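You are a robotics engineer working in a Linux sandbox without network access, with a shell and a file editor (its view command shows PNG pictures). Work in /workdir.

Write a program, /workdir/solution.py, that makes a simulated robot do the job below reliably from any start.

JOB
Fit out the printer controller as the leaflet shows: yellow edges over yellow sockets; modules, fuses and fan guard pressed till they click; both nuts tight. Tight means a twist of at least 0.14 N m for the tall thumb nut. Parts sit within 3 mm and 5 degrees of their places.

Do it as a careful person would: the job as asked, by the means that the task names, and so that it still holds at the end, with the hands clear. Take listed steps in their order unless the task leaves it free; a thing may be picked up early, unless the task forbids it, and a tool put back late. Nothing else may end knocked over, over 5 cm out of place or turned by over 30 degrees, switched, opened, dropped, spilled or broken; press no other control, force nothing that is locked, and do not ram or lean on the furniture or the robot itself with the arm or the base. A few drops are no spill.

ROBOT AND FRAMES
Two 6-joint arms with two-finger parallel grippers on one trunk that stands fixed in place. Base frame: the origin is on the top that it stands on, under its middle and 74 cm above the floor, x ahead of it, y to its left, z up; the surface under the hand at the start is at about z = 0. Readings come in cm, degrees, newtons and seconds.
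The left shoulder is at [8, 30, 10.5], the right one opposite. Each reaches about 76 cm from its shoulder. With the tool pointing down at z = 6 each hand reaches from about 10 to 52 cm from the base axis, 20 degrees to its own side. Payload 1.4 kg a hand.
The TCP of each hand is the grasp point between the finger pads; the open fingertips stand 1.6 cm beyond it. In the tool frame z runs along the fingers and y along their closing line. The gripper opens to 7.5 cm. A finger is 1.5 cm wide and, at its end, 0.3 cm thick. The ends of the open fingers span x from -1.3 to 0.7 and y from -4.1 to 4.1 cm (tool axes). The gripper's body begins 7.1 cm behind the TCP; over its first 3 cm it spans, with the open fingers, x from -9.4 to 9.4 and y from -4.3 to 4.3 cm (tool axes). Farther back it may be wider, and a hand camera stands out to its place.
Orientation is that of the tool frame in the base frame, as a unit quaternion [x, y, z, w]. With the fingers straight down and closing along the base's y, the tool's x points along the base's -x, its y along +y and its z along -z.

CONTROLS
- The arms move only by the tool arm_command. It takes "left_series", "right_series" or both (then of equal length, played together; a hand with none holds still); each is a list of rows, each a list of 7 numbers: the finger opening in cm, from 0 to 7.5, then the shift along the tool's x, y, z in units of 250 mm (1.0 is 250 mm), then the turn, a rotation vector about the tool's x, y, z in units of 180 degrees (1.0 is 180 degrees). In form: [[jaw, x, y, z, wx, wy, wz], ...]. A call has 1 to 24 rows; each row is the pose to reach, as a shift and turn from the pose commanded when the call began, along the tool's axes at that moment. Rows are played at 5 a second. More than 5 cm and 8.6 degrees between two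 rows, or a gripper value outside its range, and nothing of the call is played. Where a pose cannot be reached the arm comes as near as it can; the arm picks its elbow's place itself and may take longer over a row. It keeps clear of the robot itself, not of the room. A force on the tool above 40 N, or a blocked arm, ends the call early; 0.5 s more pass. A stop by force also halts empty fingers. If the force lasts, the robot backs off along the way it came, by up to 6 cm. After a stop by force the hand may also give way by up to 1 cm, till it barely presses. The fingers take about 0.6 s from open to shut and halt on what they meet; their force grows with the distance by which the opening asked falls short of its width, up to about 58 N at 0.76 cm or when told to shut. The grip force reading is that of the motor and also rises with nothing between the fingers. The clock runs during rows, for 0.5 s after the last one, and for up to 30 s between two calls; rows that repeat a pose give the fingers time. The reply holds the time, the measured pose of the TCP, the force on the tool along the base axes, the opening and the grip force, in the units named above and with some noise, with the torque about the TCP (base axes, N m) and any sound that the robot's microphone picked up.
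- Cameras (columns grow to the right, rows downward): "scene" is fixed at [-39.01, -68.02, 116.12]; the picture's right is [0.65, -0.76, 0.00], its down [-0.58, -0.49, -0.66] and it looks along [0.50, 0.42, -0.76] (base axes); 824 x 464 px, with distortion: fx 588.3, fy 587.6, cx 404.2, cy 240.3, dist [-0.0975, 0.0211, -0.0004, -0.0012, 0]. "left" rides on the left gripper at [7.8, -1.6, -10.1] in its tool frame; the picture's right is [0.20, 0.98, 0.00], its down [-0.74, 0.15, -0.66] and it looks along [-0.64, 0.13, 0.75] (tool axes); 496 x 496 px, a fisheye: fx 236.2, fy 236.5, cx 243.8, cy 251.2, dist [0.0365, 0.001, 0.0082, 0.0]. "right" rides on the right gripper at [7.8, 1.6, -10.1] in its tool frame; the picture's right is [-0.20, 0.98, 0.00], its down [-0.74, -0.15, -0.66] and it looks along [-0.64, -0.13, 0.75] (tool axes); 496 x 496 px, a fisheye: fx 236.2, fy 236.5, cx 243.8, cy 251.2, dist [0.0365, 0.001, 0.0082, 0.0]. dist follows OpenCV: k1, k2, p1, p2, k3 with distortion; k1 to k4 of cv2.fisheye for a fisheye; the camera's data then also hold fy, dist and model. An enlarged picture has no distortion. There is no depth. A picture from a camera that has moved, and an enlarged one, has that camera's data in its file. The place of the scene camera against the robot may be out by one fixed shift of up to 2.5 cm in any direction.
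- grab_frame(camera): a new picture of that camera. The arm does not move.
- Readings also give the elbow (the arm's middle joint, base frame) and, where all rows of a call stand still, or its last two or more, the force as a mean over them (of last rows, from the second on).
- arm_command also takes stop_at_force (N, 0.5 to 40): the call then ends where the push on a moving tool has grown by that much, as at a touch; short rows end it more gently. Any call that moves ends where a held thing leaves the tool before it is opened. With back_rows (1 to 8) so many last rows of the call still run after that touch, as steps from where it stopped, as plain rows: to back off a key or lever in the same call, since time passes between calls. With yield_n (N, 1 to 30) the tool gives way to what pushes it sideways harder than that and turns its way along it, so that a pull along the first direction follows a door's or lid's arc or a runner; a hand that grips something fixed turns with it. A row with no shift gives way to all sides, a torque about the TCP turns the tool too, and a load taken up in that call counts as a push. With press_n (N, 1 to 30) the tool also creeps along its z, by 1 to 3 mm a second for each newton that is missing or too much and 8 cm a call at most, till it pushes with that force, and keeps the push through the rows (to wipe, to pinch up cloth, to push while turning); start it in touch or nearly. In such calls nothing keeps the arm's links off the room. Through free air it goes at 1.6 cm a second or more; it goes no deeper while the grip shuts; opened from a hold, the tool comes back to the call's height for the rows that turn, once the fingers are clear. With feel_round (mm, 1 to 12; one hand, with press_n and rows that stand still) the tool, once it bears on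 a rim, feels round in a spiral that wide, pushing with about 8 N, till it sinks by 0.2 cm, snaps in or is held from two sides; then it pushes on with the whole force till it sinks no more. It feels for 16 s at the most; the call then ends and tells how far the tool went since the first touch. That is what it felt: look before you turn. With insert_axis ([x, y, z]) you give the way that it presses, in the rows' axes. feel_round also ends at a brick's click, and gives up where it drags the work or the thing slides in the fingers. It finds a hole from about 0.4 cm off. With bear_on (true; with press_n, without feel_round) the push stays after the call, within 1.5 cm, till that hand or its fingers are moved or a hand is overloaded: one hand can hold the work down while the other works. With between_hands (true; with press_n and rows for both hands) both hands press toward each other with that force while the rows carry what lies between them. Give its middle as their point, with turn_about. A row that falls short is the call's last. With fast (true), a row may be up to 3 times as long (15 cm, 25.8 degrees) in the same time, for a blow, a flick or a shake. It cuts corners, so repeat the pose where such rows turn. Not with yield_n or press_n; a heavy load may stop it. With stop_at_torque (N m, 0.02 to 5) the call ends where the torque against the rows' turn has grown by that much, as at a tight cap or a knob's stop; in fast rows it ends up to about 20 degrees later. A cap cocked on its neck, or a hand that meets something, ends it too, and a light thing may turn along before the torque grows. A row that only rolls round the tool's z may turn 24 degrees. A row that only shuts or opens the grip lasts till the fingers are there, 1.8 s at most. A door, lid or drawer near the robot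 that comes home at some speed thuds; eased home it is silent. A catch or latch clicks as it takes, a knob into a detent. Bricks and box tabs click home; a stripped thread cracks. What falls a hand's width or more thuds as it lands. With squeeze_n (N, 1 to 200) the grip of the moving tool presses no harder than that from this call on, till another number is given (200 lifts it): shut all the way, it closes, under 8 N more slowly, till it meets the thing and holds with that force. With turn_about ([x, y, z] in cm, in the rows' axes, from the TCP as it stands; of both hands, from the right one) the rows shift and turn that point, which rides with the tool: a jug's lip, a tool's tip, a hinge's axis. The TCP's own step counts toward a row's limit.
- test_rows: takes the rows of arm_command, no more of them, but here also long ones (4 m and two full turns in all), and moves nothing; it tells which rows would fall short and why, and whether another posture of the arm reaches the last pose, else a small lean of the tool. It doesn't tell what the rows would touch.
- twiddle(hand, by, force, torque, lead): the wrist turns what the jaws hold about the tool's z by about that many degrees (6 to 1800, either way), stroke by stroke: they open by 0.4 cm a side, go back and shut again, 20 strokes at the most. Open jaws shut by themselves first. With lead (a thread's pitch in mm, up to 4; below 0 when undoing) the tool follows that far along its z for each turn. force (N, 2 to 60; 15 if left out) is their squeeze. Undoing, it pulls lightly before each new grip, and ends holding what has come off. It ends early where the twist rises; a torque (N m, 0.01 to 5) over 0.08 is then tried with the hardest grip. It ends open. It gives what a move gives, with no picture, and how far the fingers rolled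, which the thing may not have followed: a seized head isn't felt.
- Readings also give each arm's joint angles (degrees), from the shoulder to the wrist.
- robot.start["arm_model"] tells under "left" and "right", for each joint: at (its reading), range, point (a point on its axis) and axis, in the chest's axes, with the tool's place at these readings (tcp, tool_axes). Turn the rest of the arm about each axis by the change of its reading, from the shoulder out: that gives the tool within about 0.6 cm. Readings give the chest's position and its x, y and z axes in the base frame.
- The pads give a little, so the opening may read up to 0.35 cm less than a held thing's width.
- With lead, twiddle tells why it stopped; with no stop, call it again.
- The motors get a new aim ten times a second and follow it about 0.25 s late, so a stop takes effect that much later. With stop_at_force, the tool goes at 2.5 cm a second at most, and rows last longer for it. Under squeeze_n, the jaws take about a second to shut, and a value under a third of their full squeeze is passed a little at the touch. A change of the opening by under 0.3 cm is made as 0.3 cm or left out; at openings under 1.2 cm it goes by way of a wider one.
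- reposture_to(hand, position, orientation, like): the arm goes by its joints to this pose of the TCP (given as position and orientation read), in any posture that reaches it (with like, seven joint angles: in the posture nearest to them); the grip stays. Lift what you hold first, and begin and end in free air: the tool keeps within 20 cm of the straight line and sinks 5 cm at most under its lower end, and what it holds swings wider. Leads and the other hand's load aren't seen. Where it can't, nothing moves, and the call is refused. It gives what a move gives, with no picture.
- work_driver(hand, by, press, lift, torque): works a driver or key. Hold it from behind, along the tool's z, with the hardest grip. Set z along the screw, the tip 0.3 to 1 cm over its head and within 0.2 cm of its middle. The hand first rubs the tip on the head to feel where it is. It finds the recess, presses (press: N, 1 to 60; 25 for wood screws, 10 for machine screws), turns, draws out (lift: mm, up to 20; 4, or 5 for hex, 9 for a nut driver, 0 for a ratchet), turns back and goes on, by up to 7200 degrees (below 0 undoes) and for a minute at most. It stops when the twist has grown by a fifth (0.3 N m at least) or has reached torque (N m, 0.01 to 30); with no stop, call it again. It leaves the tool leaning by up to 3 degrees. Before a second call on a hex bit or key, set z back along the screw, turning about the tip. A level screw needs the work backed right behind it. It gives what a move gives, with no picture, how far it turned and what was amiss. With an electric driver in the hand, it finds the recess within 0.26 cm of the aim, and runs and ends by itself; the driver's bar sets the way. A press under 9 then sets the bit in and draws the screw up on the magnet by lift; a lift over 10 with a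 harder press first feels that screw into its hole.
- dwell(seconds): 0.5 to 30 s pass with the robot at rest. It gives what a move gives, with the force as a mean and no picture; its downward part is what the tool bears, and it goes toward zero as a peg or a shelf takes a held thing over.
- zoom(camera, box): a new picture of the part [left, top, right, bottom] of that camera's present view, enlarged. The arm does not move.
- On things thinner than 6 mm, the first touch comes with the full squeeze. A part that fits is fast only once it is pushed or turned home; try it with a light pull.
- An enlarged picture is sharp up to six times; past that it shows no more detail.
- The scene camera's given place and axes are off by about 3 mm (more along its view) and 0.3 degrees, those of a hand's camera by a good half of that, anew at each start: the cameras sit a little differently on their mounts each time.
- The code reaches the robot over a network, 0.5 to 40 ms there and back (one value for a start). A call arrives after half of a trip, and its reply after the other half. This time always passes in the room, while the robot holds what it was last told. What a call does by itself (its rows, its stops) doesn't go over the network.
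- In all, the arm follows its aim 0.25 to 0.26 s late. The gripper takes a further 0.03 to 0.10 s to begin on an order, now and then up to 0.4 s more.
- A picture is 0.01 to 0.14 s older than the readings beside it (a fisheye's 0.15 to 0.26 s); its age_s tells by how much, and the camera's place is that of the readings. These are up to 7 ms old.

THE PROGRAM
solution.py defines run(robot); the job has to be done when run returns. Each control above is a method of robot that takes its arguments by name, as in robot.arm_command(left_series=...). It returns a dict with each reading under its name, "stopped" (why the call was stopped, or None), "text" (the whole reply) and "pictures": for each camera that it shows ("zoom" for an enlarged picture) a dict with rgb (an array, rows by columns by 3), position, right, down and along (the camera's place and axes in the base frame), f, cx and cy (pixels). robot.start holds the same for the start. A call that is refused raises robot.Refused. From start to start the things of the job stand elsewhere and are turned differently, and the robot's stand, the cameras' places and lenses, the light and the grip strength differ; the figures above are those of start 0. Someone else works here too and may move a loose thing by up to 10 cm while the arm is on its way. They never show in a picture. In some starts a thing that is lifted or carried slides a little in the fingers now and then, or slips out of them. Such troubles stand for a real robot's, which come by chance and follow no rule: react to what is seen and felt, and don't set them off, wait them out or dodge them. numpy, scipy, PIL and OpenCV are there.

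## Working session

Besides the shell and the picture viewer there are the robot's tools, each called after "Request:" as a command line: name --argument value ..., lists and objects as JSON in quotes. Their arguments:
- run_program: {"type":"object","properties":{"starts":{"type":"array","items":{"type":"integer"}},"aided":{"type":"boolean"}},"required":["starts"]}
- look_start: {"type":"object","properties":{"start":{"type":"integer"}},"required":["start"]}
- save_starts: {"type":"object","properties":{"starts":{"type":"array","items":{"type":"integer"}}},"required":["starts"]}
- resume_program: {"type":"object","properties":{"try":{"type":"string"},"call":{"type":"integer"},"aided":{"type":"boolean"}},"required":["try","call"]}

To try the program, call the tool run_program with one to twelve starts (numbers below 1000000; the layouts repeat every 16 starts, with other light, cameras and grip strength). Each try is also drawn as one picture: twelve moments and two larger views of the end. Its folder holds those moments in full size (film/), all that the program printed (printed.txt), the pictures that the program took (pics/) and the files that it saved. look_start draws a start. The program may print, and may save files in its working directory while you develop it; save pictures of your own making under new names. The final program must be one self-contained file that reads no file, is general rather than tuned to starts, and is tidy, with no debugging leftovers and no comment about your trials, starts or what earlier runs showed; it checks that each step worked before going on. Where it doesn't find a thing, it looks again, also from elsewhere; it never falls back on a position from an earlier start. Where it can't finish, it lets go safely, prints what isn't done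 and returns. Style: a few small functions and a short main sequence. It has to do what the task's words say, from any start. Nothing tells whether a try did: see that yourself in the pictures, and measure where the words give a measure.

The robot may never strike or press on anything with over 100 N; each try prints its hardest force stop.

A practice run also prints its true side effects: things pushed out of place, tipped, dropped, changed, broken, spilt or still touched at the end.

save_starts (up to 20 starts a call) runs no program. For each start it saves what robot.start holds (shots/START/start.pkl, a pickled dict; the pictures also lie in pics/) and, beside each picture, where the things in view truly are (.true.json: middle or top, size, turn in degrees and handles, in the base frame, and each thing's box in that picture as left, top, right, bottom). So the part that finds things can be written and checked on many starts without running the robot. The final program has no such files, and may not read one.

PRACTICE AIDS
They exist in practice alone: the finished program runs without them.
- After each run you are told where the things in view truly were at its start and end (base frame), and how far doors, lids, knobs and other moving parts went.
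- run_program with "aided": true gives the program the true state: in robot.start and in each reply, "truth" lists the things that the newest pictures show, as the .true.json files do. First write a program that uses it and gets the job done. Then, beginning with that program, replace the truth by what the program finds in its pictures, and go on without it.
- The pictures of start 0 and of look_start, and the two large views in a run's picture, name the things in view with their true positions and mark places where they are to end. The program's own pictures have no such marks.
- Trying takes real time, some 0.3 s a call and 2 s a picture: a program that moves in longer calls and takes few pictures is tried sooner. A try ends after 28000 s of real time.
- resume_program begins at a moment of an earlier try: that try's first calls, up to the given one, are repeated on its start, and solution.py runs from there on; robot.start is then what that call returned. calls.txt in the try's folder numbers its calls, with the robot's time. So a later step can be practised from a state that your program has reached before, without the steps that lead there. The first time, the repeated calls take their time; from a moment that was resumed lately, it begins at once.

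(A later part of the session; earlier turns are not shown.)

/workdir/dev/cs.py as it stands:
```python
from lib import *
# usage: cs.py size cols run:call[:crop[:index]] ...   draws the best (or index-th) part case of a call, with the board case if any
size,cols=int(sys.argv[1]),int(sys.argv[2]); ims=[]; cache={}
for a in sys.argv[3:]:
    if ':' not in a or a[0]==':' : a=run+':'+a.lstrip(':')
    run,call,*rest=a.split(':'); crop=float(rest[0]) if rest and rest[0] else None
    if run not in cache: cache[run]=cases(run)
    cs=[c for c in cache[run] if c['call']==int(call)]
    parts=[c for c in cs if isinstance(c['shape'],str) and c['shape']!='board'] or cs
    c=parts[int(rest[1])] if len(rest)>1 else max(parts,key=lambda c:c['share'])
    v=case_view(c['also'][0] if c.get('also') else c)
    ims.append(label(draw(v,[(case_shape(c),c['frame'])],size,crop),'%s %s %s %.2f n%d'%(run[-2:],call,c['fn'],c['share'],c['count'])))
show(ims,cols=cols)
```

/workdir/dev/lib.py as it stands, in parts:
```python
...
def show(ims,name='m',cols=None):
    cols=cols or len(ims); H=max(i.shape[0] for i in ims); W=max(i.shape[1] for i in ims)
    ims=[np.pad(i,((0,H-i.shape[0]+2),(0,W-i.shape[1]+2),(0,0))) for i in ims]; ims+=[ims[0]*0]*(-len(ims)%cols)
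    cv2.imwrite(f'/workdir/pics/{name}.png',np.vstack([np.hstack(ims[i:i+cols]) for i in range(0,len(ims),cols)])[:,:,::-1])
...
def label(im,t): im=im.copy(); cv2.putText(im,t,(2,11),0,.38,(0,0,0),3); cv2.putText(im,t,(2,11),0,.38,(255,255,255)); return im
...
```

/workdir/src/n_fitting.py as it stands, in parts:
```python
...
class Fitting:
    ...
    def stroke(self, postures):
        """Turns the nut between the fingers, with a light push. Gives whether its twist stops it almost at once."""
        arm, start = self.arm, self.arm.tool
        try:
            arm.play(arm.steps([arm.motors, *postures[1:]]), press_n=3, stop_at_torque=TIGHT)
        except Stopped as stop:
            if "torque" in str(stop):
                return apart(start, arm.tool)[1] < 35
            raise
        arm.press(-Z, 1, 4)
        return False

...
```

```bash
cd /workdir; dev/lg 025_start17 895 1050 'press|miss|SETB|tighten|stopped|j.00 g' 175 | sed 's/stop_at_torque/sat/; s/stopped in row/row/; s/ (right hand[^)]*)//; s/press_n/pn/' | cut -c1-150 | tail -62
```

```text
938 r 8 pn 1 j.00 g1.77 f52 p [33.88 -29.61 7.24] F [-2 0 6]
940 miss [-.08 -.16 .61] [-.8 .1 -.1] v2 held [-.65 .00 4.63 z(.05 -.01 -1.00)]
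940 = press_home True
942 r 16 pn 3, sat .21 j.00 g1.77 f52 p [33.78 -29.07 7.01] F [-3 -1 4] M0.05
943 r 15 pn 3, sat .21 j.00 g1.77 f52 p [34.28 -29.07 7.19] F [0 -1 4] M0.03
944 r 4 pn 1 j.00 g1.77 f52 p [34.29 -29.07 7.21] F [0 0 0]
944 tighten
948 r 2 j.00 g1.77 f52 p [33.82 -29.38 6.73] F [1 2 1]
949 r 2 j.00 g1.77 f52 p [33.82 -29.38 6.73] F [0 3 1]
950 r 16 pn 3, sat .21 j.00 g1.77 f52 p [34.07 -29.13 6.52] F [-3 -1 4] M0.11
951 r 15 pn 3, sat .21 j.00 g1.77 f52 p [34.32 -29.39 6.61] F [1 -1 6] M0.06
952 r 4 pn 1 j.00 g1.77 f52 p [34.31 -29.43 6.64] F [-1 0 0]
956 r 2 j.00 g1.77 f52 p [33.81 -29.43 6.66] F [2 1 1]
957 r 2 j.00 g1.77 f52 p [33.81 -29.43 6.66] F [1 2 0]
958 r 16 pn 3, sat .21 j.00 g1.77 f52 p [34.05 -29.02 6.43] F [-2 -1 2] M0.07
959 r 15 pn 3, sat .21 j.00 g1.77 f52 p [34.34 -29.3 6.49] F [1 -2 4] M0.04
960 r 4 pn 1 j.00 g1.77 f52 p [34.34 -29.28 6.51] F [1 -2 1]
964 r 2 j.00 g1.77 f52 p [33.78 -29.34 6.62] F [0 0 1]
965 r 2 j.00 g1.77 f52 p [33.78 -29.33 6.62] F [2 0 1]
966 r 16 pn 3, sat .21 j.00 g1.74 f52 p [34.1 -29.04 6.41] F [2 -2 6] M0.10
967 r 15 pn 3, sat .21 j.00 g1.74 f52 p [34.36 -29.33 6.51] F [1 -2 4] M0.05
968 r 4 pn 1 j.00 g1.74 f52 p [34.36 -29.32 6.52] F [-1 -1 0]
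972 r 2 j.00 g1.74 f52 p [33.73 -29.33 6.57] F [-2 0 0]
973 r 2 j.00 g1.74 f52 p [33.73 -29.33 6.57] F [0 0 0]
974 r 16 pn 3, sat .21 j.00 g1.74 f52 p [34.14 -28.99 6.38] F [0 -2 3] M0.08
975 r 15 pn 3, sat .21 j.00 g1.74 f52 p [34.34 -29.39 6.5] F [1 -1 1] M0.01
976 r 4 pn 1 j.00 g1.74 f52 p [34.34 -29.38 6.51] F [1 -1 1]
980 r 2 j.00 g1.74 f52 p [33.72 -29.27 6.61] F [-1 0 1]
981 r 2 j.00 g1.74 f52 p [33.72 -29.26 6.61] F [-2 -1 0]
982 r 16 pn 3, sat .21 j.00 g1.74 f52 p [34.13 -29.06 6.37] F [1 0 4] M0.05
983 r 15 pn 3, sat .21 j.00 g1.74 f52 p [34.36 -29.41 6.46] F [3 1 4] M0.06
984 r 4 pn 1 j.00 g1.74 f52 p [34.35 -29.39 6.47] F [2 -1 3]
988 r 2 j.00 g1.77 f52 p [33.81 -29.46 6.59] F [2 0 2]
989 r 2 j.00 g1.77 f52 p [33.81 -29.46 6.59] F [2 3 1]
990 r 16 pn 3, sat .21 j.00 g1.77 f52 p [34.02 -29.09 6.36] F [0 -1 5] M0.06
991 r 15 pn 3, sat .21 j.00 g1.77 f52 p [34.34 -29.36 6.45] F [2 0 4] M0.05
992 r 4 pn 1 j.00 g1.77 f52 p [34.35 -29.36 6.46] F [0 -2 2]
996 r 2 j.00 g1.77 f52 p [33.78 -29.37 6.6] F [0 0 1]
997 r 2 j.00 g1.77 f52 p [33.78 -29.37 6.6] F [1 -1 0]
998 r 16 pn 3, sat .21 j.00 g1.77 f52 p [34.07 -29.09 6.41] F [2 -1 5] M0.06
999 r 15 pn 3, sat .21 j.00 g1.77 f52 p [34.38 -29.31 6.49] F [-1 -1 2] M0.07
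1000 r 4 pn 1 j.00 g1.77 f52 p [34.38 -29.31 6.49] F [0 -2 2]
1004 r 2 j.00 g1.77 f52 p [33.76 -29.33 6.5] F [1 1 0]
1005 r 2 j.00 g1.77 f52 p [33.76 -29.33 6.5] F [1 1 0]
1006 r 16 pn 3, sat .21 j.00 g1.77 f52 p [34.12 -29.01 6.26] F [-1 -2 3] M0.09
1007 r 15 pn 3, sat .21 j.00 g1.77 f52 p [34.34 -29.37 6.36] F [-1 -1 2] M0.05
1008 r 4 pn 1 j.00 g1.77 f52 p [34.33 -29.46 6.35] F [0 -1 3]
1012 r 2 j.00 g.00 f38 p [34.66 -28.44 6.54] F [2 2 0]
1012 = tighten False
1017 miss [-.09 -.04 .11] [.1 .5 7.] v2 held [.61 .69 7.30 z(-.02 -.01 -1.00)]
1018 tighten
1020 r 7 j3.22 g3.20 f0 p [32.94 -29.61 7.86] F [-2 0 0] row 4 the force on the tool passed its limit at 40 N (the readings are from after the stop)
1020 SETBACK row 4 the force on the tool passed its limit at 40 N (the readings are from after the stop)
1025 miss [-.01 -.1 .12] [-.8 -.9 .1] v2 held [-.01 -1.04 8.71 z(.00 .02 -1.00)]
1026 tighten
1028 r 7 j3.22 g3.20 f0 p [32.7 -29.69 7.87] F [-2 2 1] row 4 the force on the tool passed its limit at 40 N (the readings are from after the stop)
1028 SETBACK row 4 the force on the tool passed its limit at 40 N (the readings are from after the stop)
1033 miss [-.04 -.06 .15] [.8 .1 .1] v2 held [.04 -1.45 8.67 z(-.01 .05 -1.00)]
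1034 tighten
1037 r 6 j3.22 g3.17 f0 p [32.73 -29.79 7.75] F [-2 2 19] row 4 the force on the tool passed its limit at 44 N (the readings are from after the stop)
1037 SETBACK row 4 the force on the tool passed its limit at 44 N (the readings are from after the stop)
1042 miss [-.04 -.14 .14] [-.4 -.1 -.6] v2 held [.02 -1.53 7.97 z(.01 .05 -1.00)]
```

```bash
cd /workdir; dev/lg 025_start17 1004 1042 '.' 140 | cut -c1-140; echo; dev/lg 025_start23 1120 1175 'miss|SETB|tighten|stopped|^\d+ [lr] ' 175 | sed 's/stop_at_torque/sat/; s/stopped in row/row/; s/ (right hand[^)]*)//; s/press_n/pn/' | cut -c1-120 | tail -48; echo;  dev/lg 025_start35 925 965 'miss|SETB|tighten|stopped|^\d+ r ' 175 | sed 's/stop_at_torque/sat/; s/stopped in row/row/; s/ (right hand[^)]*)//; s/press_n/pn/' | cut -c1-120
```

```text
1004 r 2 j.00 g1.77 f52 p [33.76 -29.33 6.5] F [1 1 0]
1005 r 2 j.00 g1.77 f52 p [33.76 -29.33 6.5] F [1 1 0]
1006 r 16 press_n 3, stop_at_torque .21 j.00 g1.77 f52 p [34.12 -29.01 6.26] F [-1 -2 3] M0.09
1007 r 15 press_n 3, stop_at_torque .21 j.00 g1.77 f52 p [34.34 -29.37 6.36] F [-1 -1 2] M0.05
1008 r 4 press_n 1 j.00 g1.77 f52 p [34.33 -29.46 6.35] F [0 -1 3]
1009 r 2 j3.22 g3.17 f0 p [34.15 -29.57 6.28] F [1 -1 1]
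1010 r 16 j3.22 g3.12 f0 p [36.34 -29.67 6.49] F [7 -2 -1]
1011 r 15 j3.22 g3.12 f0 p [35.82 -27.58 6.7] F [4 6 2]
1012 r 2 j.00 g.00 f38 p [34.66 -28.44 6.54] F [2 2 0]
1012 = tighten False
1013 r 2 j.80 g.78 f0 p [35.07 -28.29 6.61] F [0 1 -3]
1014 r 7 j.80 g.81 f0 p [34.1 -28.77 9.54] F [-2 1 -1]
1014 post_watcher
1015 l 20 j2.92 g2.91 f0 p [26.42 -14.17 15.78] F [0 1 1]
1016 ~ track shape <[34.01 -20.03 -.12 z(.00 -.01 1.00)] .68>
1016 ~ fit shape <[34.00 -20.03 -.11 z(.00 -.01 1.00)] .69>
1017 ~ track shape <[34.20 -20.00 -.08 z(.00 .00 1.00)] .89>
1017 ~ fit shape <[34.19 -19.97 -.05 z(.01 .00 1.00)] .90>
1017 ~ fit2 nut <[34.01 -29.15 2.21 z(-.00 -.02 1.00)] .64>
1017 ~ track nut <[34.05 -29.33 2.31 z(-.01 .01 1.00)] .69>
1017 ~ track nut <[33.99 -29.12 2.22 z(.00 -.03 1.00)] .74>
1017 ~ fit2 nut <[34.01 -29.16 2.21 z(-.00 -.02 1.00)] .64>
1017 ~ fit2 nut <[34.01 -29.16 2.21 z(-.00 -.02 1.00)] .65>
1017 miss [-.09 -.04 .11] [.1 .5 7.] v2 held [.61 .69 7.30 z(-.02 -.01 -1.00)]
1017 park left
1018 l 20 j2.92 g2.91 f0 p [27.07 39.93 22.22] F [0 0 -1]
1018 tighten
1019 r 2 j3.22 g3.20 f0 p [34.09 -28.78 9.59] F [0 0 0]
1020 r 7 j3.22 g3.20 f0 p [32.94 -29.61 7.86] F [-2 0 0] stopped in row 4 (right hand) the force on the tool passed its limit at 40 N (the r
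1020 SETBACK stopped in row 4 (right hand) the force on the tool passed its limit at 40 N (the readings are from after the stop)
1021 r 2 j4.00 g4.00 f0 p [32.82 -29.7 7.91] F [0 1 1]
1022 r 7 j4.00 g4.00 f0 p [33.03 -29.73 10.91] F [2 0 0]
1022 post_watcher
1023 l 21 j2.92 g2.91 f0 p [22.89 -16.54 16.06] F [0 2 1]
1024 ~ track shape <[33.93 -19.93 -.13 z(.00 -.01 1.00)] .70>
1024 ~ fit shape <[33.96 -19.93 -.11 z(.01 -.02 1.00)] .70>
1025 ~ track shape <[34.38 -19.93 -.01 z(.00 .00 1.00)] .87>
1025 ~ fit shape <[34.37 -19.92 -.00 z(.00 .00 1.00)] .88>
1025 ~ fit2 nut <[33.86 -29.13 2.16 z(.02 -.00 1.00)] .58>
1025 ~ track nut <[34.06 -29.43 2.47 z(-.03 .03 1.00)] .52>
1025 ~ track nut <[33.54 -28.92 2.34 z(.02 -.02 1.00)] .68>
1025 ~ fit2 nut <[33.86 -29.13 2.16 z(.02 -.00 1.00)] .58>
1025 miss [-.01 -.1 .12] [-.8 -.9 .1] v2 held [-.01 -1.04 8.71 z(.00 .02 -1.00)]
1025 park left
1026 l 21 j2.92 g2.91 f0 p [26.84 39.75 22.1] F [0 0 -1]
1026 tighten
1027 r 2 j3.22 g3.20 f0 p [32.99 -29.74 10.92] F [-2 0 -2]
1028 r 7 j3.22 g3.20 f0 p [32.7 -29.69 7.87] F [-2 2 1] stopped in row 4 (right hand) the force on the tool passed its limit at 40 N (the re
1028 SETBACK stopped in row 4 (right hand) the force on the tool passed its limit at 40 N (the readings are from after the stop)
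1029 r 2 j4.00 g3.98 f0 p [32.41 -29.85 7.92] F [-3 0 1]
1030 r 7 j4.00 g3.98 f0 p [32.78 -29.87 10.87] F [1 1 -1]
1030 post_watcher
1031 l 20 j2.92 g2.91 f0 p [28.08 -13.18 16.96] F [-1 2 -1]
1032 ~ track shape <[33.99 -19.95 -.14 z(.01 -.01 1.00)] .72>
1032 ~ fit shape <[33.98 -19.95 -.13 z(.01 -.02 1.00)] .73>
1033 ~ track shape <[34.19 -20.11 -.14 z(.01 .00 1.00)] .83>
1033 ~ fit shape <[34.20 -20.12 -.15 z(.01 .00 1.00)] .84>
1033 ~ fit2 nut <[34.00 -29.12 2.18 z(-.01 -.02 1.00)] .52>
1033 ~ track nut <[34.05 -29.42 2.42 z(-.02 .03 1.00)] .56>
1033 ~ track nut <[33.91 -28.96 2.26 z(.01 -.03 1.00)] .66>
1033 ~ fit2 nut <[33.99 -29.13 2.18 z(-.01 -.01 1.00)] .53>
1033 ~ fit2 nut <[34.04 -29.07 2.18 z(-.02 -.03 1.00)] .49>
1033 miss [-.04 -.06 .15] [.8 .1 .1] v2 held [.04 -1.45 8.67 z(-.01 .05 -1.00)]
1033 park left
1034 l 20 j2.92 g2.91 f0 p [27.03 39.6 22.32] F [0 -1 -3]
1034 tighten
1035 r 2 j3.22 g3.20 f0 p [32.76 -29.78 10.94] F [0 0 -1]
1036 r 7 j3.22 g3.15 f0 p [32.62 -29.77 7.32] F [-6 3 27]
1037 r 6 j3.22 g3.17 f0 p [32.73 -29.79 7.75] F [-2 2 19] stopped in row 4 (right hand) the force on the tool passed its limit at 44 N (the
1037 SETBACK stopped in row 4 (right hand) the force on the tool passed its limit at 44 N (the readings are from after the stop)
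1038 r 2 j3.97 g3.95 f0 p [32.4 -29.92 7.78] F [-2 2 18]
1039 r 7 j3.97 g3.98 f0 p [32.69 -29.81 10.18] F [1 1 -2]
1039 post_watcher
1040 l 22 j2.92 g2.91 f0 p [23.13 -16.04 12.13] F [1 0 2]
1041 ~ track shape <[33.98 -19.96 -.16 z(.01 -.01 1.00)] .71>
1041 ~ fit shape <[33.96 -19.96 -.15 z(.01 -.02 1.00)] .72>
1042 ~ track shape <[34.37 -19.90 -.06 z(.01 .01 1.00)] .91>
1042 ~ fit shape <[34.37 -19.90 -.06 z(.01 .01 1.00)] .91>
1042 ~ fit2 nut <[33.89 -29.12 2.15 z(.01 -.02 1.00)] .60>
1042 ~ track nut <[34.03 -29.42 2.39 z(-.02 .03 1.00)] .56>
1042 ~ track nut <[33.65 -28.94 2.27 z(.02 -.02 1.00)] .68>
1042 ~ fit2 nut <[33.89 -29.12 2.15 z(.01 -.02 1.00)] .60>
1042 ~ fit2 nut <[33.89 -29.12 2.15 z(.01 -.02 1.00)] .59>
1042 miss [-.04 -.14 .14] [-.4 -.1 -.6] v2 held [.02 -1.53 7.97 z(.01 .05 -1.00)]
1042 clear_hands
1042 take_stock
1042 park left

1131 r 2 j3.22 g3.24 f0 p [34.5 1.29 6.62] F [0 0 0]
1132 r 16 j3.22 g3.24 f0 p [33.91 1.04 6.51] F [3 3 1]
1133 r 15 j3.22 g3.24 f0 p [34.12 .95 6.53] F [2 3 0]
1134 r 2 j.00 g1.74 f59 p [34.02 .67 6.52] F [2 3 1]
1135 r 2 j.00 g1.74 f59 p [34.02 .67 6.52] F [2 3 1]
1136 r 16 pn 3, sat .21 j.00 g1.74 f59 p [34.03 .95 6.37] F [6 1 10] M0.09
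1137 r 15 pn 3, sat .21 j.00 g1.74 f59 p [34.13 .85 6.32] F [0 -2 4] M0.15
1138 r 4 pn 1 j.00 g1.74 f59 p [34.14 .85 6.34] F [0 -2 3]
1139 r 2 j3.22 g3.21 f0 p [33.85 .49 6.36] F [2 -1 6]
1140 r 16 j3.22 g3.24 f0 p [34.39 2.06 6.51] F [2 4 4]
1141 r 15 j3.22 g3.27 f2 p [33.77 1.67 6.39] F [-2 1 2]
1142 r 2 j.00 g.00 f46 p [33.06 1.41 6.44] F [-7 -2 1]
1142 = tighten False
1143 r 2 j.80 g.81 f1 p [33.19 1.69 6.45] F [-5 1 3]
1144 r 7 j.80 g.81 f0 p [34.45 1.98 9.3] F [0 0 -1]
1145 l 15 j2.87 g2.88 f0 p [20.97 13.17 12.25] F [-1 0 -1]
1147 miss [-.04 -.06 .23] [-.4 -.9 -.3] v2 held [.60 1.86 6.73 z(-.03 -.07 -1.00)]
1148 l 16 j2.87 g2.88 f0 p [27.61 38.76 20.44] F [0 -1 -2]
1148 tighten
1149 r 2 j3.22 g3.21 f0 p [34.54 1.94 9.43] F [1 3 0]
1150 r 8 j3.22 g3.21 f0 p [33.6 -.19 7.89] F [0 0 4] row 5 the force on the tool passed its limit at 40 N (the readings 
1150 SETBACK row 5 the force on the tool passed its limit at 40 N (the readings are from after the stop)
1151 r 2 j4.01 g3.99 f0 p [33.5 -.43 7.92] F [-1 0 1]
1152 r 7 j4.01 g3.99 f0 p [33.64 -.26 10.84] F [-2 -3 -1]
1153 l 15 j2.87 g2.88 f0 p [22.75 9.72 10.28] F [0 2 0]
1155 miss [-.04 .09 .12] [-.9 .1 -2.2] v2 held [.12 -1.06 8.54 z(.00 .02 -1.00)]
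1156 l 15 j2.87 g2.88 f0 p [27.65 38.76 20.27] F [0 -1 -2]
1156 tighten
1157 r 2 j3.22 g3.21 f0 p [33.55 -.38 10.69] F [-1 0 -1]
1158 r 7 j3.22 g3.18 f0 p [33.34 -.32 7.9] F [0 1 3] row 4 the force on the tool passed its limit at 40 N (the readings 
1158 SETBACK row 4 the force on the tool passed its limit at 40 N (the readings are from after the stop)
1159 r 2 j3.98 g3.99 f0 p [33.24 -.52 7.94] F [0 0 0]
1160 r 7 j3.98 g3.99 f0 p [33.33 -.37 10.88] F [-2 -2 -1]
1161 l 15 j2.87 g2.88 f0 p [22.28 12.02 11.75] F [0 2 1]
1163 miss [-.05 -.02 .23] [.4 -.7 -3.4] v2 held [.35 -1.30 8.51 z(.00 .02 -1.00)]
1164 l 15 j2.87 g2.88 f0 p [27.55 38.79 20.33] F [1 -1 -1]
1164 tighten
1165 r 2 j3.22 g3.18 f0 p [33.31 -.42 10.81] F [1 2 1]
1166 r 7 j3.22 g3.15 f0 p [33.48 -.31 7.69] F [-4 -1 19]
1167 r 6 j3.22 g3.12 f0 p [33.49 -.28 7.33] F [-7 -4 26]
1168 r 2 j.00 g.00 f42 p [33.95 .34 7.38] F [-8 -2 26]
1168 = tighten False
1169 r 2 j.80 g.81 f0 p [33.91 .31 7.89] F [0 0 -1]
1170 r 7 j.80 g.81 f0 p [34.88 1.73 9.54] F [-2 -3 -1]
1171 l 13 j2.87 g2.88 f0 p [20.23 12.61 12.92] F [1 1 2]
1173 miss [-.01 .01 .2] [-.1 -1.1 -1.7] v2 held [-.16 1.52 7.08 z(-.01 -.02 -1.00)]
1174 l 13 j2.87 g2.88 f0 p [27.58 38.61 20.16] F [0 -1 -2]
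1175 r 16 j.80 g.81 f0 p [35.44 -29.25 20.32] F [1 -1 2]

925 miss [.01 -.1 1.08] [.5 -.3 .5] v2 held [-.32 .09 4.70 z(.01 -.02 -1.00)]
926 r 6 pn 4 j.00 g1.78 f56 p [34.42 -9.53 7.29] F [1 1 6]
928 miss [.04 -.06 .67] [.2 -1.9 -1.] v2 held [-.21 .14 4.68 z(-.01 -.04 -1.00)]
929 r 8 pn 1 j.00 g1.78 f56 p [34.43 -9.53 7.3] F [1 1 5]
931 miss [-.01 -.06 .62] [-1.2 -.4 -1.] v2 held [-.31 .20 4.74 z(.00 -.06 -1.00)]
933 r 16 pn 3, sat .21 j.00 g1.76 f56 p [33.91 -9.77 7.5] F [2 0 6] M0.03
934 r 15 pn 3, sat .21 j.00 g1.76 f56 p [33.69 -9.3 7.44] F [3 0 4] M0.05
935 r 4 pn 1 j.00 g1.76 f56 p [33.7 -9.29 7.44] F [0 -2 -2]
935 tighten
936 r 2 j3.22 g3.26 f0 p [33.7 -9.08 7.57] F [-1 -1 -1]
937 r 18 j3.22 g3.26 f0 p [30.81 -13.36 11.13] F [2 2 1]
938 r 17 j3.22 g3.21 f0 p [33.36 -10.35 7.54] F [-6 -1 25]
939 r 6 j3.22 g3.26 f0 p [33.42 -10.43 7.94] F [-4 0 15] row 5 the force on the tool passed its limit at 41 N (the readi
939 SETBACK row 5 the force on the tool passed its limit at 41 N (the readings are from after the stop)
940 r 2 j4.06 g4.03 f0 p [33.2 -10.66 8.] F [-5 -1 16]
941 r 7 j4.06 g4.05 f0 p [33.39 -10.45 10.27] F [0 1 -1]
944 miss [-.06 -.02 .56] [-.3 .1 -4.5] v2 held [-.09 -1.70 7.61 z(.03 .04 -1.00)]
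945 tighten
946 r 2 j3.22 g3.26 f0 p [33.38 -10.43 10.39] F [0 0 0]
947 r 7 j3.22 g3.26 f0 p [33.53 -10.13 8.12] F [-2 -2 0] row 4 the force on the tool passed its limit at 40 N (the readi
947 SETBACK row 4 the force on the tool passed its limit at 40 N (the readings are from after the stop)
948 r 2 j4.06 g4.05 f0 p [33.55 -10.2 8.15] F [-1 0 1]
949 r 7 j4.06 g4.05 f0 p [33.61 -10.26 11.12] F [-1 1 -1]
952 miss [-.04 -.07 .57] [-.2 -1.1 4.9] v2 held [.11 -1.32 8.46 z(-.01 .03 -1.00)]
953 tighten
954 r 2 j3.22 g3.26 f0 p [33.66 -10.27 11.21] F [0 0 0]
955 r 7 j3.22 g3.21 f0 p [33.4 -10.26 7.6] F [-6 2 26]
956 r 6 j3.22 g3.17 f0 p [33.34 -10.31 7.36] F [-12 -2 33]
957 r 2 j.00 g.00 f0 p [34.23 -9.65 7.91] F [-3 1 13] row 1 the force on the tool passed its limit at 40 N (the readings
957 = tighten False
958 r 2 j.80 g.79 f0 p [34.42 -9.52 7.92] F [-3 2 13]
959 r 7 j.80 g.79 f0 p [34.06 -9.92 10.52] F [0 0 -1]
962 miss [-.07 -.07 .53] [-1.9 .7 -3.8] v2 held [-.28 -.57 7.97 z(.02 -.01 -1.00)]
963 tighten
964 r 2 j3.22 g3.19 f0 p [34.09 -9.96 10.59] F [1 1 0]
965 r 7 j3.22 g3.17 f0 p [33.15 -10.52 7.75] F [-5 0 25]
```

```bash
cd /workdir; sed -n 19,47p dev/hook.py; sed -n 100,125p dev/hook.py; grep -n "def lid_solids" -A12 src/c_models.py; grep -n "def nut_solids" -A6 src/c_models.py; grep -n "STUD_Y\b" src/c_models.py | head -3; dev/lg 025_start17 944 958 '^\d+ r' 100;  grep -h "^ *1020 " runs/025_start17/log.txt | head -1
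```

```text
class Proxy:
    def __init__(s,robot): s.robot=robot; s.start=robot.start; s.Refused=robot.Refused; s.note(robot.start)
    def note(s,r):
        for c,p in r.get('pictures',{}).items():
            os.makedirs('my',exist_ok=True); p['file']='%s/my/%03d_%s.png'%(os.getcwd(),Dev.calls,c); cv2.imwrite(p['file'],p['rgb'][...,::-1],[cv2.IMWRITE_PNG_COMPRESSION,1])
            json.dump({k:np.asarray(v).tolist() for k,v in p.items() if k!='rgb'},open(p['file'][:-4]+'.json','w'))
        Dev.t=r.get('t',Dev.t)
    def __getattr__(s,name):
        def call(**k):
            t=time.process_time()-Dev.cpu
            if Dev.calls>Dev.limit: raise RuntimeError('call budget')
            try: r=getattr(s.robot,name)(**k)
            except s.Refused as e: log('REFUSED',name,e); raise
            Dev.calls+=1; s.note(r); Dev.cpu=time.process_time()
            if name not in('zoom','grab_frame'):
                side=k.get('hand') or ('left' if 'left_series' in k else 'right'); rows=k.get(side+'_series',[[0]])
                words=r['text'].split('\n')[0] if 'left_position' in r else r['text']
                log('.',name[:3],side[0],len(rows),{a:b for a,b in k.items() if 'series' not in a and a not in('hand','insert_axis')} or '','jaw %.2f gap %.2f grip %.0f'%(rows[-1][0],r[side+'_finger_gap'],r[side+'_grip_force']),
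                    'p',np.array(r[side+'_position']),'F',np.round(r[side+'_contact_force']).astype(int),'M%.2f'%r[side+'_moment'][2] if 'stop_at_torque' in k else '','cpu %.1f'%t if t>.5 else '',words_of(r))
            return r
        return call
def words_of(r):
    import re
    lines=[l for l in r['text'].split('\n') if not re.match(r'\s*(t|left|right|chest|stops)[_ :]',l)]
    return re.sub(r'\s+',' ',' | '.join(lines))[:400]
def shape_name(sh):
    for k in KINDS:
        if k.shape is sh: return k.name
    return 'board' if sh is BOARD else 'leaflet' if sh is LEAFLET else sh.solids
    with open(name,'rb') as f:
        u=U(f); bench=u.load()
        while True:
            try: i,d=u.load()
            except EOFError: return bench
            objs[i].__dict__.update(d)
def dev_run(robot,body):
    for n in TRACED:
        if '.' in n: trace(n.split('.')[1],globals()[n.split('.')[0]])
        elif n in globals(): trace(n)
    t=time.time()
    try: body(Proxy(robot))
    except Exception: log(traceback.format_exc()); print('CRASH',traceback.format_exc().strip().split('\n')[-1][:200])
    print(os.path.basename(os.getcwd()),'t %.0f real %.0f calls %d'%(Dev.t,time.time()-t,Dev.calls))
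def patch_bench(b):
    ch=b.chart
    if not hasattr(ch,'tray'): ch.mark(b.board,b.leaflet)
    return b
56:def lid_solids():
57-    solids = [box(0, 0, 11.4, 16.4, 0, 3.2, "light"), box(0, 0, 4.8, 4.8, 3.2, 4.59, "teal", 0.42),
58-              rod(0, 0, 3.6, 4.59, 4.59 + DECAL, "teal", 32)]
59-    solids += [rod(a * FAN_HOLES, b * FAN_HOLES, 0.38, 4.59, 6.15, "teal") for a, b in QUADRANTS]
60-    for side in (1, -1):
61-        solids += [box(0, side * STUD_Y, 2, 2, 0, 0.68, "light", 0.2), rod(0, side * STUD_Y, 0.65, 0.68, 0.68 + DECAL, "hole")]
62-        solids += [box(0, side * (4.2 + 0.7 * k), 6, 0.24, 3.2, 3.2 + DECAL, "dark") for k in range(5)]
63-    return solids
64-
65-
66-DRIVER_SPOTS, RELAY_SPOTS = [(2.6, 5.4), (2.6, 1.8), (2.6, -1.8), (2.6, -5.4)], [(-2.4, 5.4), (-2.4, 1.8)]
67-RADIO_SPOT, FUSE_SPOTS = (-2.6, -1.9), {"green": (-3.6, -5.6), "red": (-1.0, -5.6)}
68-
40:def nut_solids():
41-    return [rod(0, 0, 1.31, 0, 0.4, "yellow", 24), rod(0, 0, 1.92, 0.4, 3.8, "dark", 32), bore(0, 0, 0.68, 3.8)]
42-
43-
44-def fan_solids():
45-    holes = [bore(a * FAN_HOLES, b * FAN_HOLES, 0.49, 1) for a, b in QUADRANTS]
46-    return holes + [box(0, 0, 4.02, 4.02, 0, 1, "dark", 0.32), rod(0, 0, 3.7, -DECAL, 1 + DECAL, "dark", 32),
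5:PCB_TOP, SOCKET_TOP, SEATED, STUD_Y, FAN_HOLES = 1.34, 2.13, 1.53, 9.2, 1.6
61:        solids += [box(0, side * STUD_Y, 2, 2, 0, 0.68, "light", 0.2), rod(0, side * STUD_Y, 0.65, 0.68, 0.68 + DECAL, "hole")]
86:                   box(0, side * 9.16, 2, 1.9, 0.4, 1.56, "light", 0.2), rod(0, side * STUD_Y, 0.55, 1.56, 3.07, "grey")]
944 r 4 press_n 1 j.00 g1.77 f52 p [34.29 -29.07 7.21] F [0 0 0]
945 r 2 j3.22 g3.25 f0 p [34.41 -28.95 7.21] F [-1 0 -1]
946 r 16 j3.22 g3.25 f0 p [33.73 -28.96 6.59] F [2 0 0]
947 r 16 j3.22 g3.25 f0 p [33.83 -29.39 6.72] F [1 0 0]
948 r 2 j.00 g1.77 f52 p [33.82 -29.38 6.73] F [1 2 1]
949 r 2 j.00 g1.77 f52 p [33.82 -29.38 6.73] F [0 3 1]
950 r 16 press_n 3, stop_at_torque .21 j.00 g1.77 f52 p [34.07 -29.13 6.52] F [-3 -1 4] M0.11
951 r 15 press_n 3, stop_at_torque .21 j.00 g1.77 f52 p [34.32 -29.39 6.61] F [1 -1 6] M0.06
952 r 4 press_n 1 j.00 g1.77 f52 p [34.31 -29.43 6.64] F [-1 0 0]
953 r 2 j3.22 g3.17 f0 p [34.3 -29.43 6.66] F [0 1 0]
954 r 16 j3.22 g3.17 f0 p [33.71 -29.08 6.45] F [-1 0 0]
955 r 15 j3.22 g3.17 f0 p [34.03 -29.34 6.68] F [1 2 1]
956 r 2 j.00 g1.77 f52 p [33.81 -29.43 6.66] F [2 1 1]
957 r 2 j.00 g1.77 f52 p [33.81 -29.43 6.66] F [1 2 0]
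958 r 16 press_n 3, stop_at_torque .21 j.00 g1.77 f52 p [34.05 -29.02 6.43] F [-2 -1 2] M0.07
1020 1958.9        . arm r 7  jaw 3.22 gap 3.20 grip 0 p [ 32.94 -29.61   7.86] F [-2  0  0]   stopped in row 4 (right hand): the force on the tool passed its limit at 40 N (the readings are from after the stop); the commanded pose is now the measured one
```

```bash
cd /workdir; dev/lg 025_start24 938 972 '^\d+ (~|= ident|inspect|take_hold|SETB|[lr] )' 110 | head -48;  dev/lg 025_start30 283 320 '^\d+ (~|= ident|inspect|take_hold|SETB|lay)' 110 | head -50
```

```text
938 ~ track shape <[33.73 10.07 -.39 z(.01 -.01 1.00)] .77>
938 ~ fit shape <[33.73 10.07 -.38 z(.01 -.01 1.00)] .77>
938 ~ fit2 lid <[34.30 10.15 1.53 z(.01 .00 1.00)] .69>
938 ~ track lid <[34.27 10.16 1.62 z(.00 -.01 1.00)] .82>
938 ~ track lid <[34.31 10.26 1.66 z(.01 -.00 1.00)] .77>
938 ~ fit2 lid <[34.30 10.15 1.53 z(.01 .00 1.00)] .69>
938 inspect left nut [10.25 4.5 .6]
939 r 22 j5.50 g5.50 f0 p [27.43 -39.57 21.9] F [1 1 0]
940 l 23 j2.88 g2.88 f0 p [12.07 6.79 11.63] F [1 0 -1]
942 ~ search nut <[11.03 6.12 .98 z(-.17 -.98 .12)] .42>
942 ~ search drv <[10.58 4.16 3.14 z(.03 -.07 -1.00)] .13>
942 ~ search relay <[10.43 3.93 2.73 z(.19 .37 -.91)] .24>
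942 ~ search radio <[9.65 3.69 -.20 z(.87 -.30 .39)] .13>
942 ~ search fan <[10.87 3.18 -1.68 z(.73 -.03 .68)] .23>
942 = identify (nut, [11.03 6.12 .98 z(-.17 -.98 .12)])
943 l 17 j3.32 g3.28 f0 p [11.45 5.44 4.96] F [0 1 1]
943 take_hold left nut [11.03 6.12 .98 z(-.17 -.98 .12)] 1.92
944 ~ track nut <[10.71 6.24 1.45 z(-.13 -.99 .02)] .24>
944 ~ search nut <[10.69 5.79 1.06 z(-.13 -.99 .05)] .23>
944 SETBACK a part is out of sight
945 l 2 j3.32 g3.28 f0 p [11.45 5.45 4.95] F [0 0 1]
946 l 7 j3.32 g3.28 f0 p [11.65 6.74 8.61] F [-1 0 -1]
946 SETBACK a part is out of sight
946 inspect left nut [10.71 4.26 .81]
947 l 11 j3.32 g3.28 f0 p [12.38 4.57 11.15] F [-1 2 -2]
949 ~ search nut <[11.09 6.05 .90 z(-.14 -.99 .08)] .34>
949 ~ search drv <[11.60 3.56 -.61 z(.17 -.39 -.90)] .19>
949 ~ search relay <[10.50 4.43 3.10 z(.20 -.03 -.98)] .24>
949 ~ search radio <[9.90 4.78 -.03 z(.64 -.66 .38)] .09>
949 ~ search fan <[11.32 3.54 .53 z(-.74 .09 -.67)] .15>
949 = identify (nut, [11.09 6.05 .90 z(-.14 -.99 .08)])
950 l 11 j3.32 g3.28 f0 p [11.42 5.23 4.94] F [0 0 1]
950 take_hold left nut [11.09 6.05 .90 z(-.14 -.99 .08)] 1.92
951 ~ track nut <[10.76 6.24 1.42 z(-.13 -.99 .02)] .24>
951 ~ search nut <[10.75 5.80 1.00 z(-.12 -.99 .05)] .22>
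951 SETBACK a part is out of sight
952 l 2 j3.32 g3.28 f0 p [11.41 5.24 4.93] F [0 0 1]
953 l 7 j3.32 g3.28 f0 p [11.75 6.65 8.8] F [0 0 -1]
953 SETBACK a part is out of sight
953 inspect left nut [10.82 4.18 .66]
954 l 8 j3.32 g3.28 f0 p [12.2 2.95 11.33] F [-1 1 0]
956 ~ search nut <[10.76 6.16 1.42 z(-.15 -.99 -.04)] .26>
956 ~ search drv <[11.28 4.77 4.76 z(-.14 -.13 -.98)] .13>
956 ~ search relay <[10.71 5.35 .22 z(-.33 -.94 -.06)] .17>
956 ~ search radio <[11.16 4.91 -.28 z(-.83 -.43 .36)] .05>
956 ~ search fan <[9.89 3.51 .68 z(.79 -.04 -.62)] .12>
956 = identify (nut, [10.72 6.08 1.22 z(-.15 -.99 -.04)])
957 l 11 j3.32 g3.28 f0 p [11.38 6.69 4.09] F [-1 1 0]
283 lay_down right
288 inspect right drv [20.48 -.77 .6]
292 ~ search drv <[21.43 -.18 1.14 z(-.82 -.55 -.16)] .40>
292 ~ search relay <[21.33 -.24 1.88 z(-.76 -.51 -.40)] .59>
292 ~ search radio <[21.79 -.12 .87 z(-.75 -.52 -.41)] .33>
292 ~ search nut <[20.49 -.83 -.79 z(-.14 -.03 .99)] .09>
292 ~ search fan <[20.73 -1.83 1.37 z(.58 .35 .74)] .05>
292 = identify (drv, [21.48 -.16 1.02 z(-.82 -.55 -.16)])
294 take_hold left drv [21.48 -.16 1.02 z(-.82 -.55 -.16)] 2.03
295 ~ track drv <[21.32 -.39 .99 z(-.82 -.55 -.14)] .30>
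295 ~ search drv <[21.31 -.40 1.01 z(-.82 -.55 -.17)] .32>
295 ~ fit drv <[21.32 -.40 1.03 z(-.82 -.55 -.17)] .24>
297 ~ track drv <[21.32 -.36 .99 z(-.82 -.55 -.17)] .29>
297 ~ search drv <[21.32 -.36 1.00 z(-.82 -.55 -.17)] .30>
297 ~ fit drv <[21.35 -.33 .96 z(-.82 -.55 -.19)] .21>
303 ~ track drv <[21.36 -.39 4.03 z(-.82 -.54 -.18)] .29>
303 ~ search drv <[21.37 -.38 4.02 z(-.82 -.55 -.16)] .29>
303 ~ fit drv <[21.37 -.39 4.03 z(-.82 -.55 -.17)] .25>
305 ~ track drv <[32.73 11.43 13.97 z(-.31 -.89 .32)] .31>
305 ~ search drv <[32.75 11.43 13.94 z(-.31 -.89 .34)] .32>
305 ~ fit drv <[32.74 11.43 13.95 z(-.31 -.89 .33)] .26>
306 take_hold right drv [32.74 11.38 13.95 z(-.31 -.89 .34)] 1.40
307 ~ track drv <[32.49 11.26 14.45 z(-.30 -.90 .33)] .12>
307 ~ search drv <[32.33 11.38 14.60 z(-.16 -.97 .18)] .20>
307 ~ fit drv <[32.33 11.42 14.59 z(-.18 -.97 .17)] .08>
307 SETBACK a part is out of sight
309 SETBACK a part is out of sight
311 ~ track drv <[32.70 11.43 13.96 z(-.31 -.89 .32)] .31>
311 ~ search drv <[32.71 11.43 13.94 z(-.31 -.89 .34)] .32>
311 ~ fit drv <[32.71 11.43 13.95 z(-.31 -.89 .33)] .25>
314 ~ track drv <[22.83 5.24 14.13 z(-.49 -.66 .57)] .36>
314 ~ search drv <[22.71 5.25 14.02 z(-.47 -.66 .58)] .34>
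314 ~ fit drv <[22.83 5.24 14.13 z(-.49 -.66 .57)] .29>
316 take_hold right drv [22.85 5.17 14.16 z(-.49 -.66 .57)] 1.07
317 ~ track drv <[22.87 5.20 14.57 z(-.48 -.68 .56)] .13>
317 ~ search drv <[22.69 5.21 14.57 z(-.35 -.73 .58)] .15>
317 ~ fit drv <[22.72 5.30 14.52 z(-.38 -.72 .58)] .08>
317 SETBACK a part is out of sight
319 SETBACK a part is out of sight
```

```bash
cd /workdir/dev; python cs.py 250 5 025_start24:942 :944 :951 :958 :1357 025_start30:305 :307 :315 :317 :325
```

```text
Traceback (most recent call last):
  File "/workdir/dev/cs.py", line 10, in <module>
    c=parts[int(rest[1])] if len(rest)>1 else max(parts,key=lambda c:c['share'])
                                              ~~~^^^^^^^^^^^^^^^^^^^^^^^^^^^^^^^
ValueError: max() iterable argument is empty
```

View /workdir/pics/m.png

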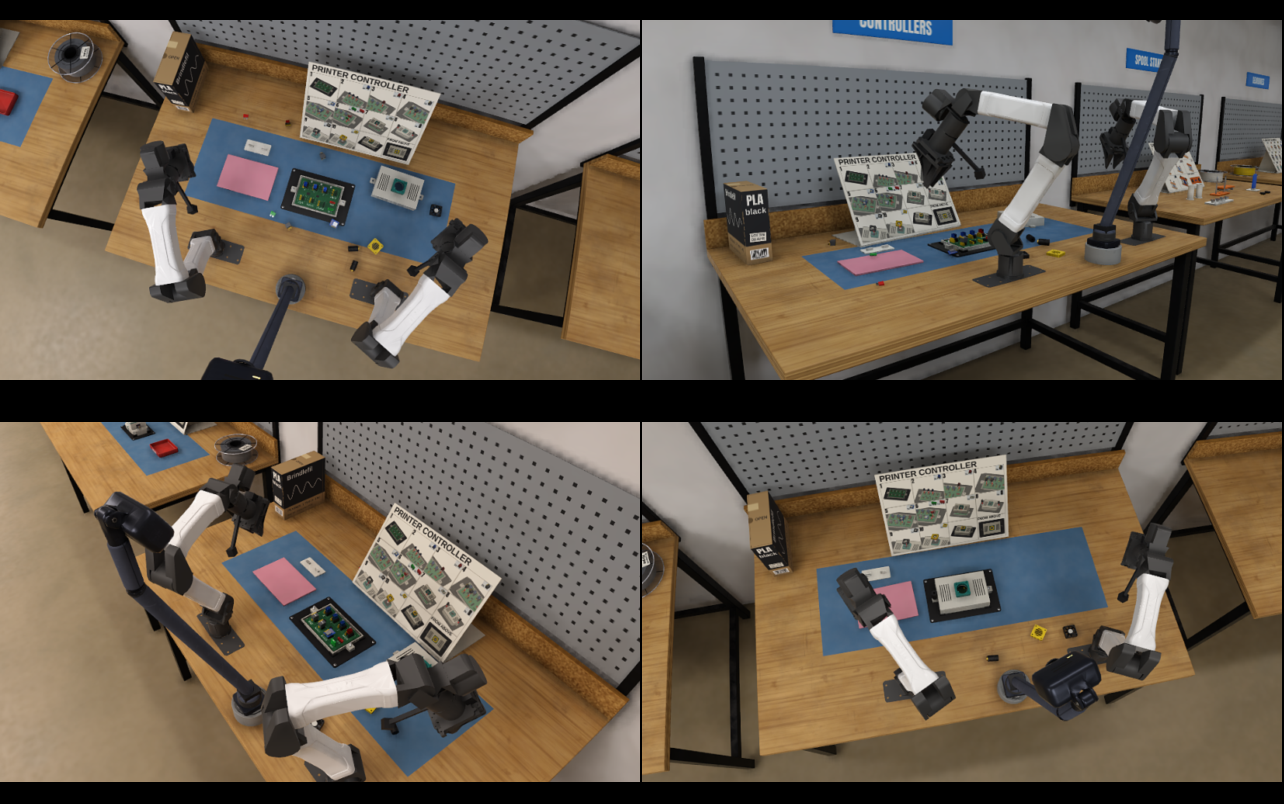

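```bash
cd /workdir/dev; cat cs.py; dev=1; python - <<'EOF'
from lib import *
ims=[]
for r,cs in (('025_start24',(942,944,951,956,958)),('025_start30',(236,292,295,305,314))):
    for c in cs:
        f=glob.glob('/workdir/runs/%s/my/%03d_*.png'%(r,c))
        if f: ims.append(label(cv2.resize(cv2.imread(f[0])[:,:,::-1],(250,250),interpolation=cv2.INTER_AREA),str(c)))
show(ims,cols=5)
EOF
cd ..; dev/lg 025_start30 224 292 '^\d+ (= ident|inspect|take_hold|SETB|lay|hand_o)|heard' 110
```

```text
from lib import *
# usage: cs.py size cols run:call[:crop[:index]] ...   draws the best (or index-th) part case of a call, with the board case if any
size,cols=int(sys.argv[1]),int(sys.argv[2]); ims=[]; cache={}
for a in sys.argv[3:]:
    if ':' not in a or a[0]==':' : a=run+':'+a.lstrip(':')
    run,call,*rest=a.split(':'); crop=float(rest[0]) if rest and rest[0] else None
    if run not in cache: cache[run]=cases(run)
    cs=[c for c in cache[run] if c['call']==int(call)]
    parts=[c for c in cs if isinstance(c['shape'],str) and c['shape']!='board'] or cs
    c=parts[int(rest[1])] if len(rest)>1 else max(parts,key=lambda c:c['share'])
    v=case_view(c['also'][0] if c.get('also') else c)
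    ims.append(label(draw(v,[(case_shape(c),c['frame'])],size,crop),'%s %s %s %.2f n%d'%(run[-2:],call,c['fn'],c['share'],c['count'])))
show(ims,cols=cols)
224 inspect left drv [21. 17.25 .6]
228 = identify (drv, [21.98 18.42 .94 z(-.81 -.55 -.18)])
229 take_hold left drv [21.98 18.42 .94 z(-.81 -.55 -.18)] 2.03
238 hand_over left (2.60, -1.80, 1.53)
239 SETBACK a part has slipped out
241 inspect left drv [28.96 5.32 .6]
244 = identify (None, None)
244 inspect left drv [30.75 12. .6]
247 = identify (None, None)
247 inspect left drv [51.25 22.5 .6]
250 = identify (radio, [51.55 23.68 .03 z(.02 .00 1.00)])
250 inspect right drv [28.25 -42.5 .6]
253 = identify (nut, [28.30 -42.60 1.05 z(-.43 -.90 .02)])
253 inspect left drv [37. 55.75 .6]
256 = identify (None, None)
256 inspect left drv [34. 51.25 .6]
259 = identify (None, None)
259 inspect right drv [16.5 -53. .6]
262 = identify (nut, [16.62 -52.66 1.05 z(.79 -.62 .02)])
262 inspect left drv [39. 25. .6]
265 = identify (relay, [38.90 25.76 .72 z(.21 -.98 -.01)])
265 inspect right drv [29. -35.75 .6]
268 = identify (drv, [30.16 -35.69 1.04 z(-.98 .06 -.18)])
269 take_hold right drv [30.16 -35.69 1.04 z(-.98 .06 -.18)] 2.03
283 hand_over right (2.60, -1.80, 1.53)
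283 lay_down right
288 inspect right drv [20.48 -.77 .6]
292 = identify (drv, [21.48 -.16 1.02 z(-.82 -.55 -.16)])
```

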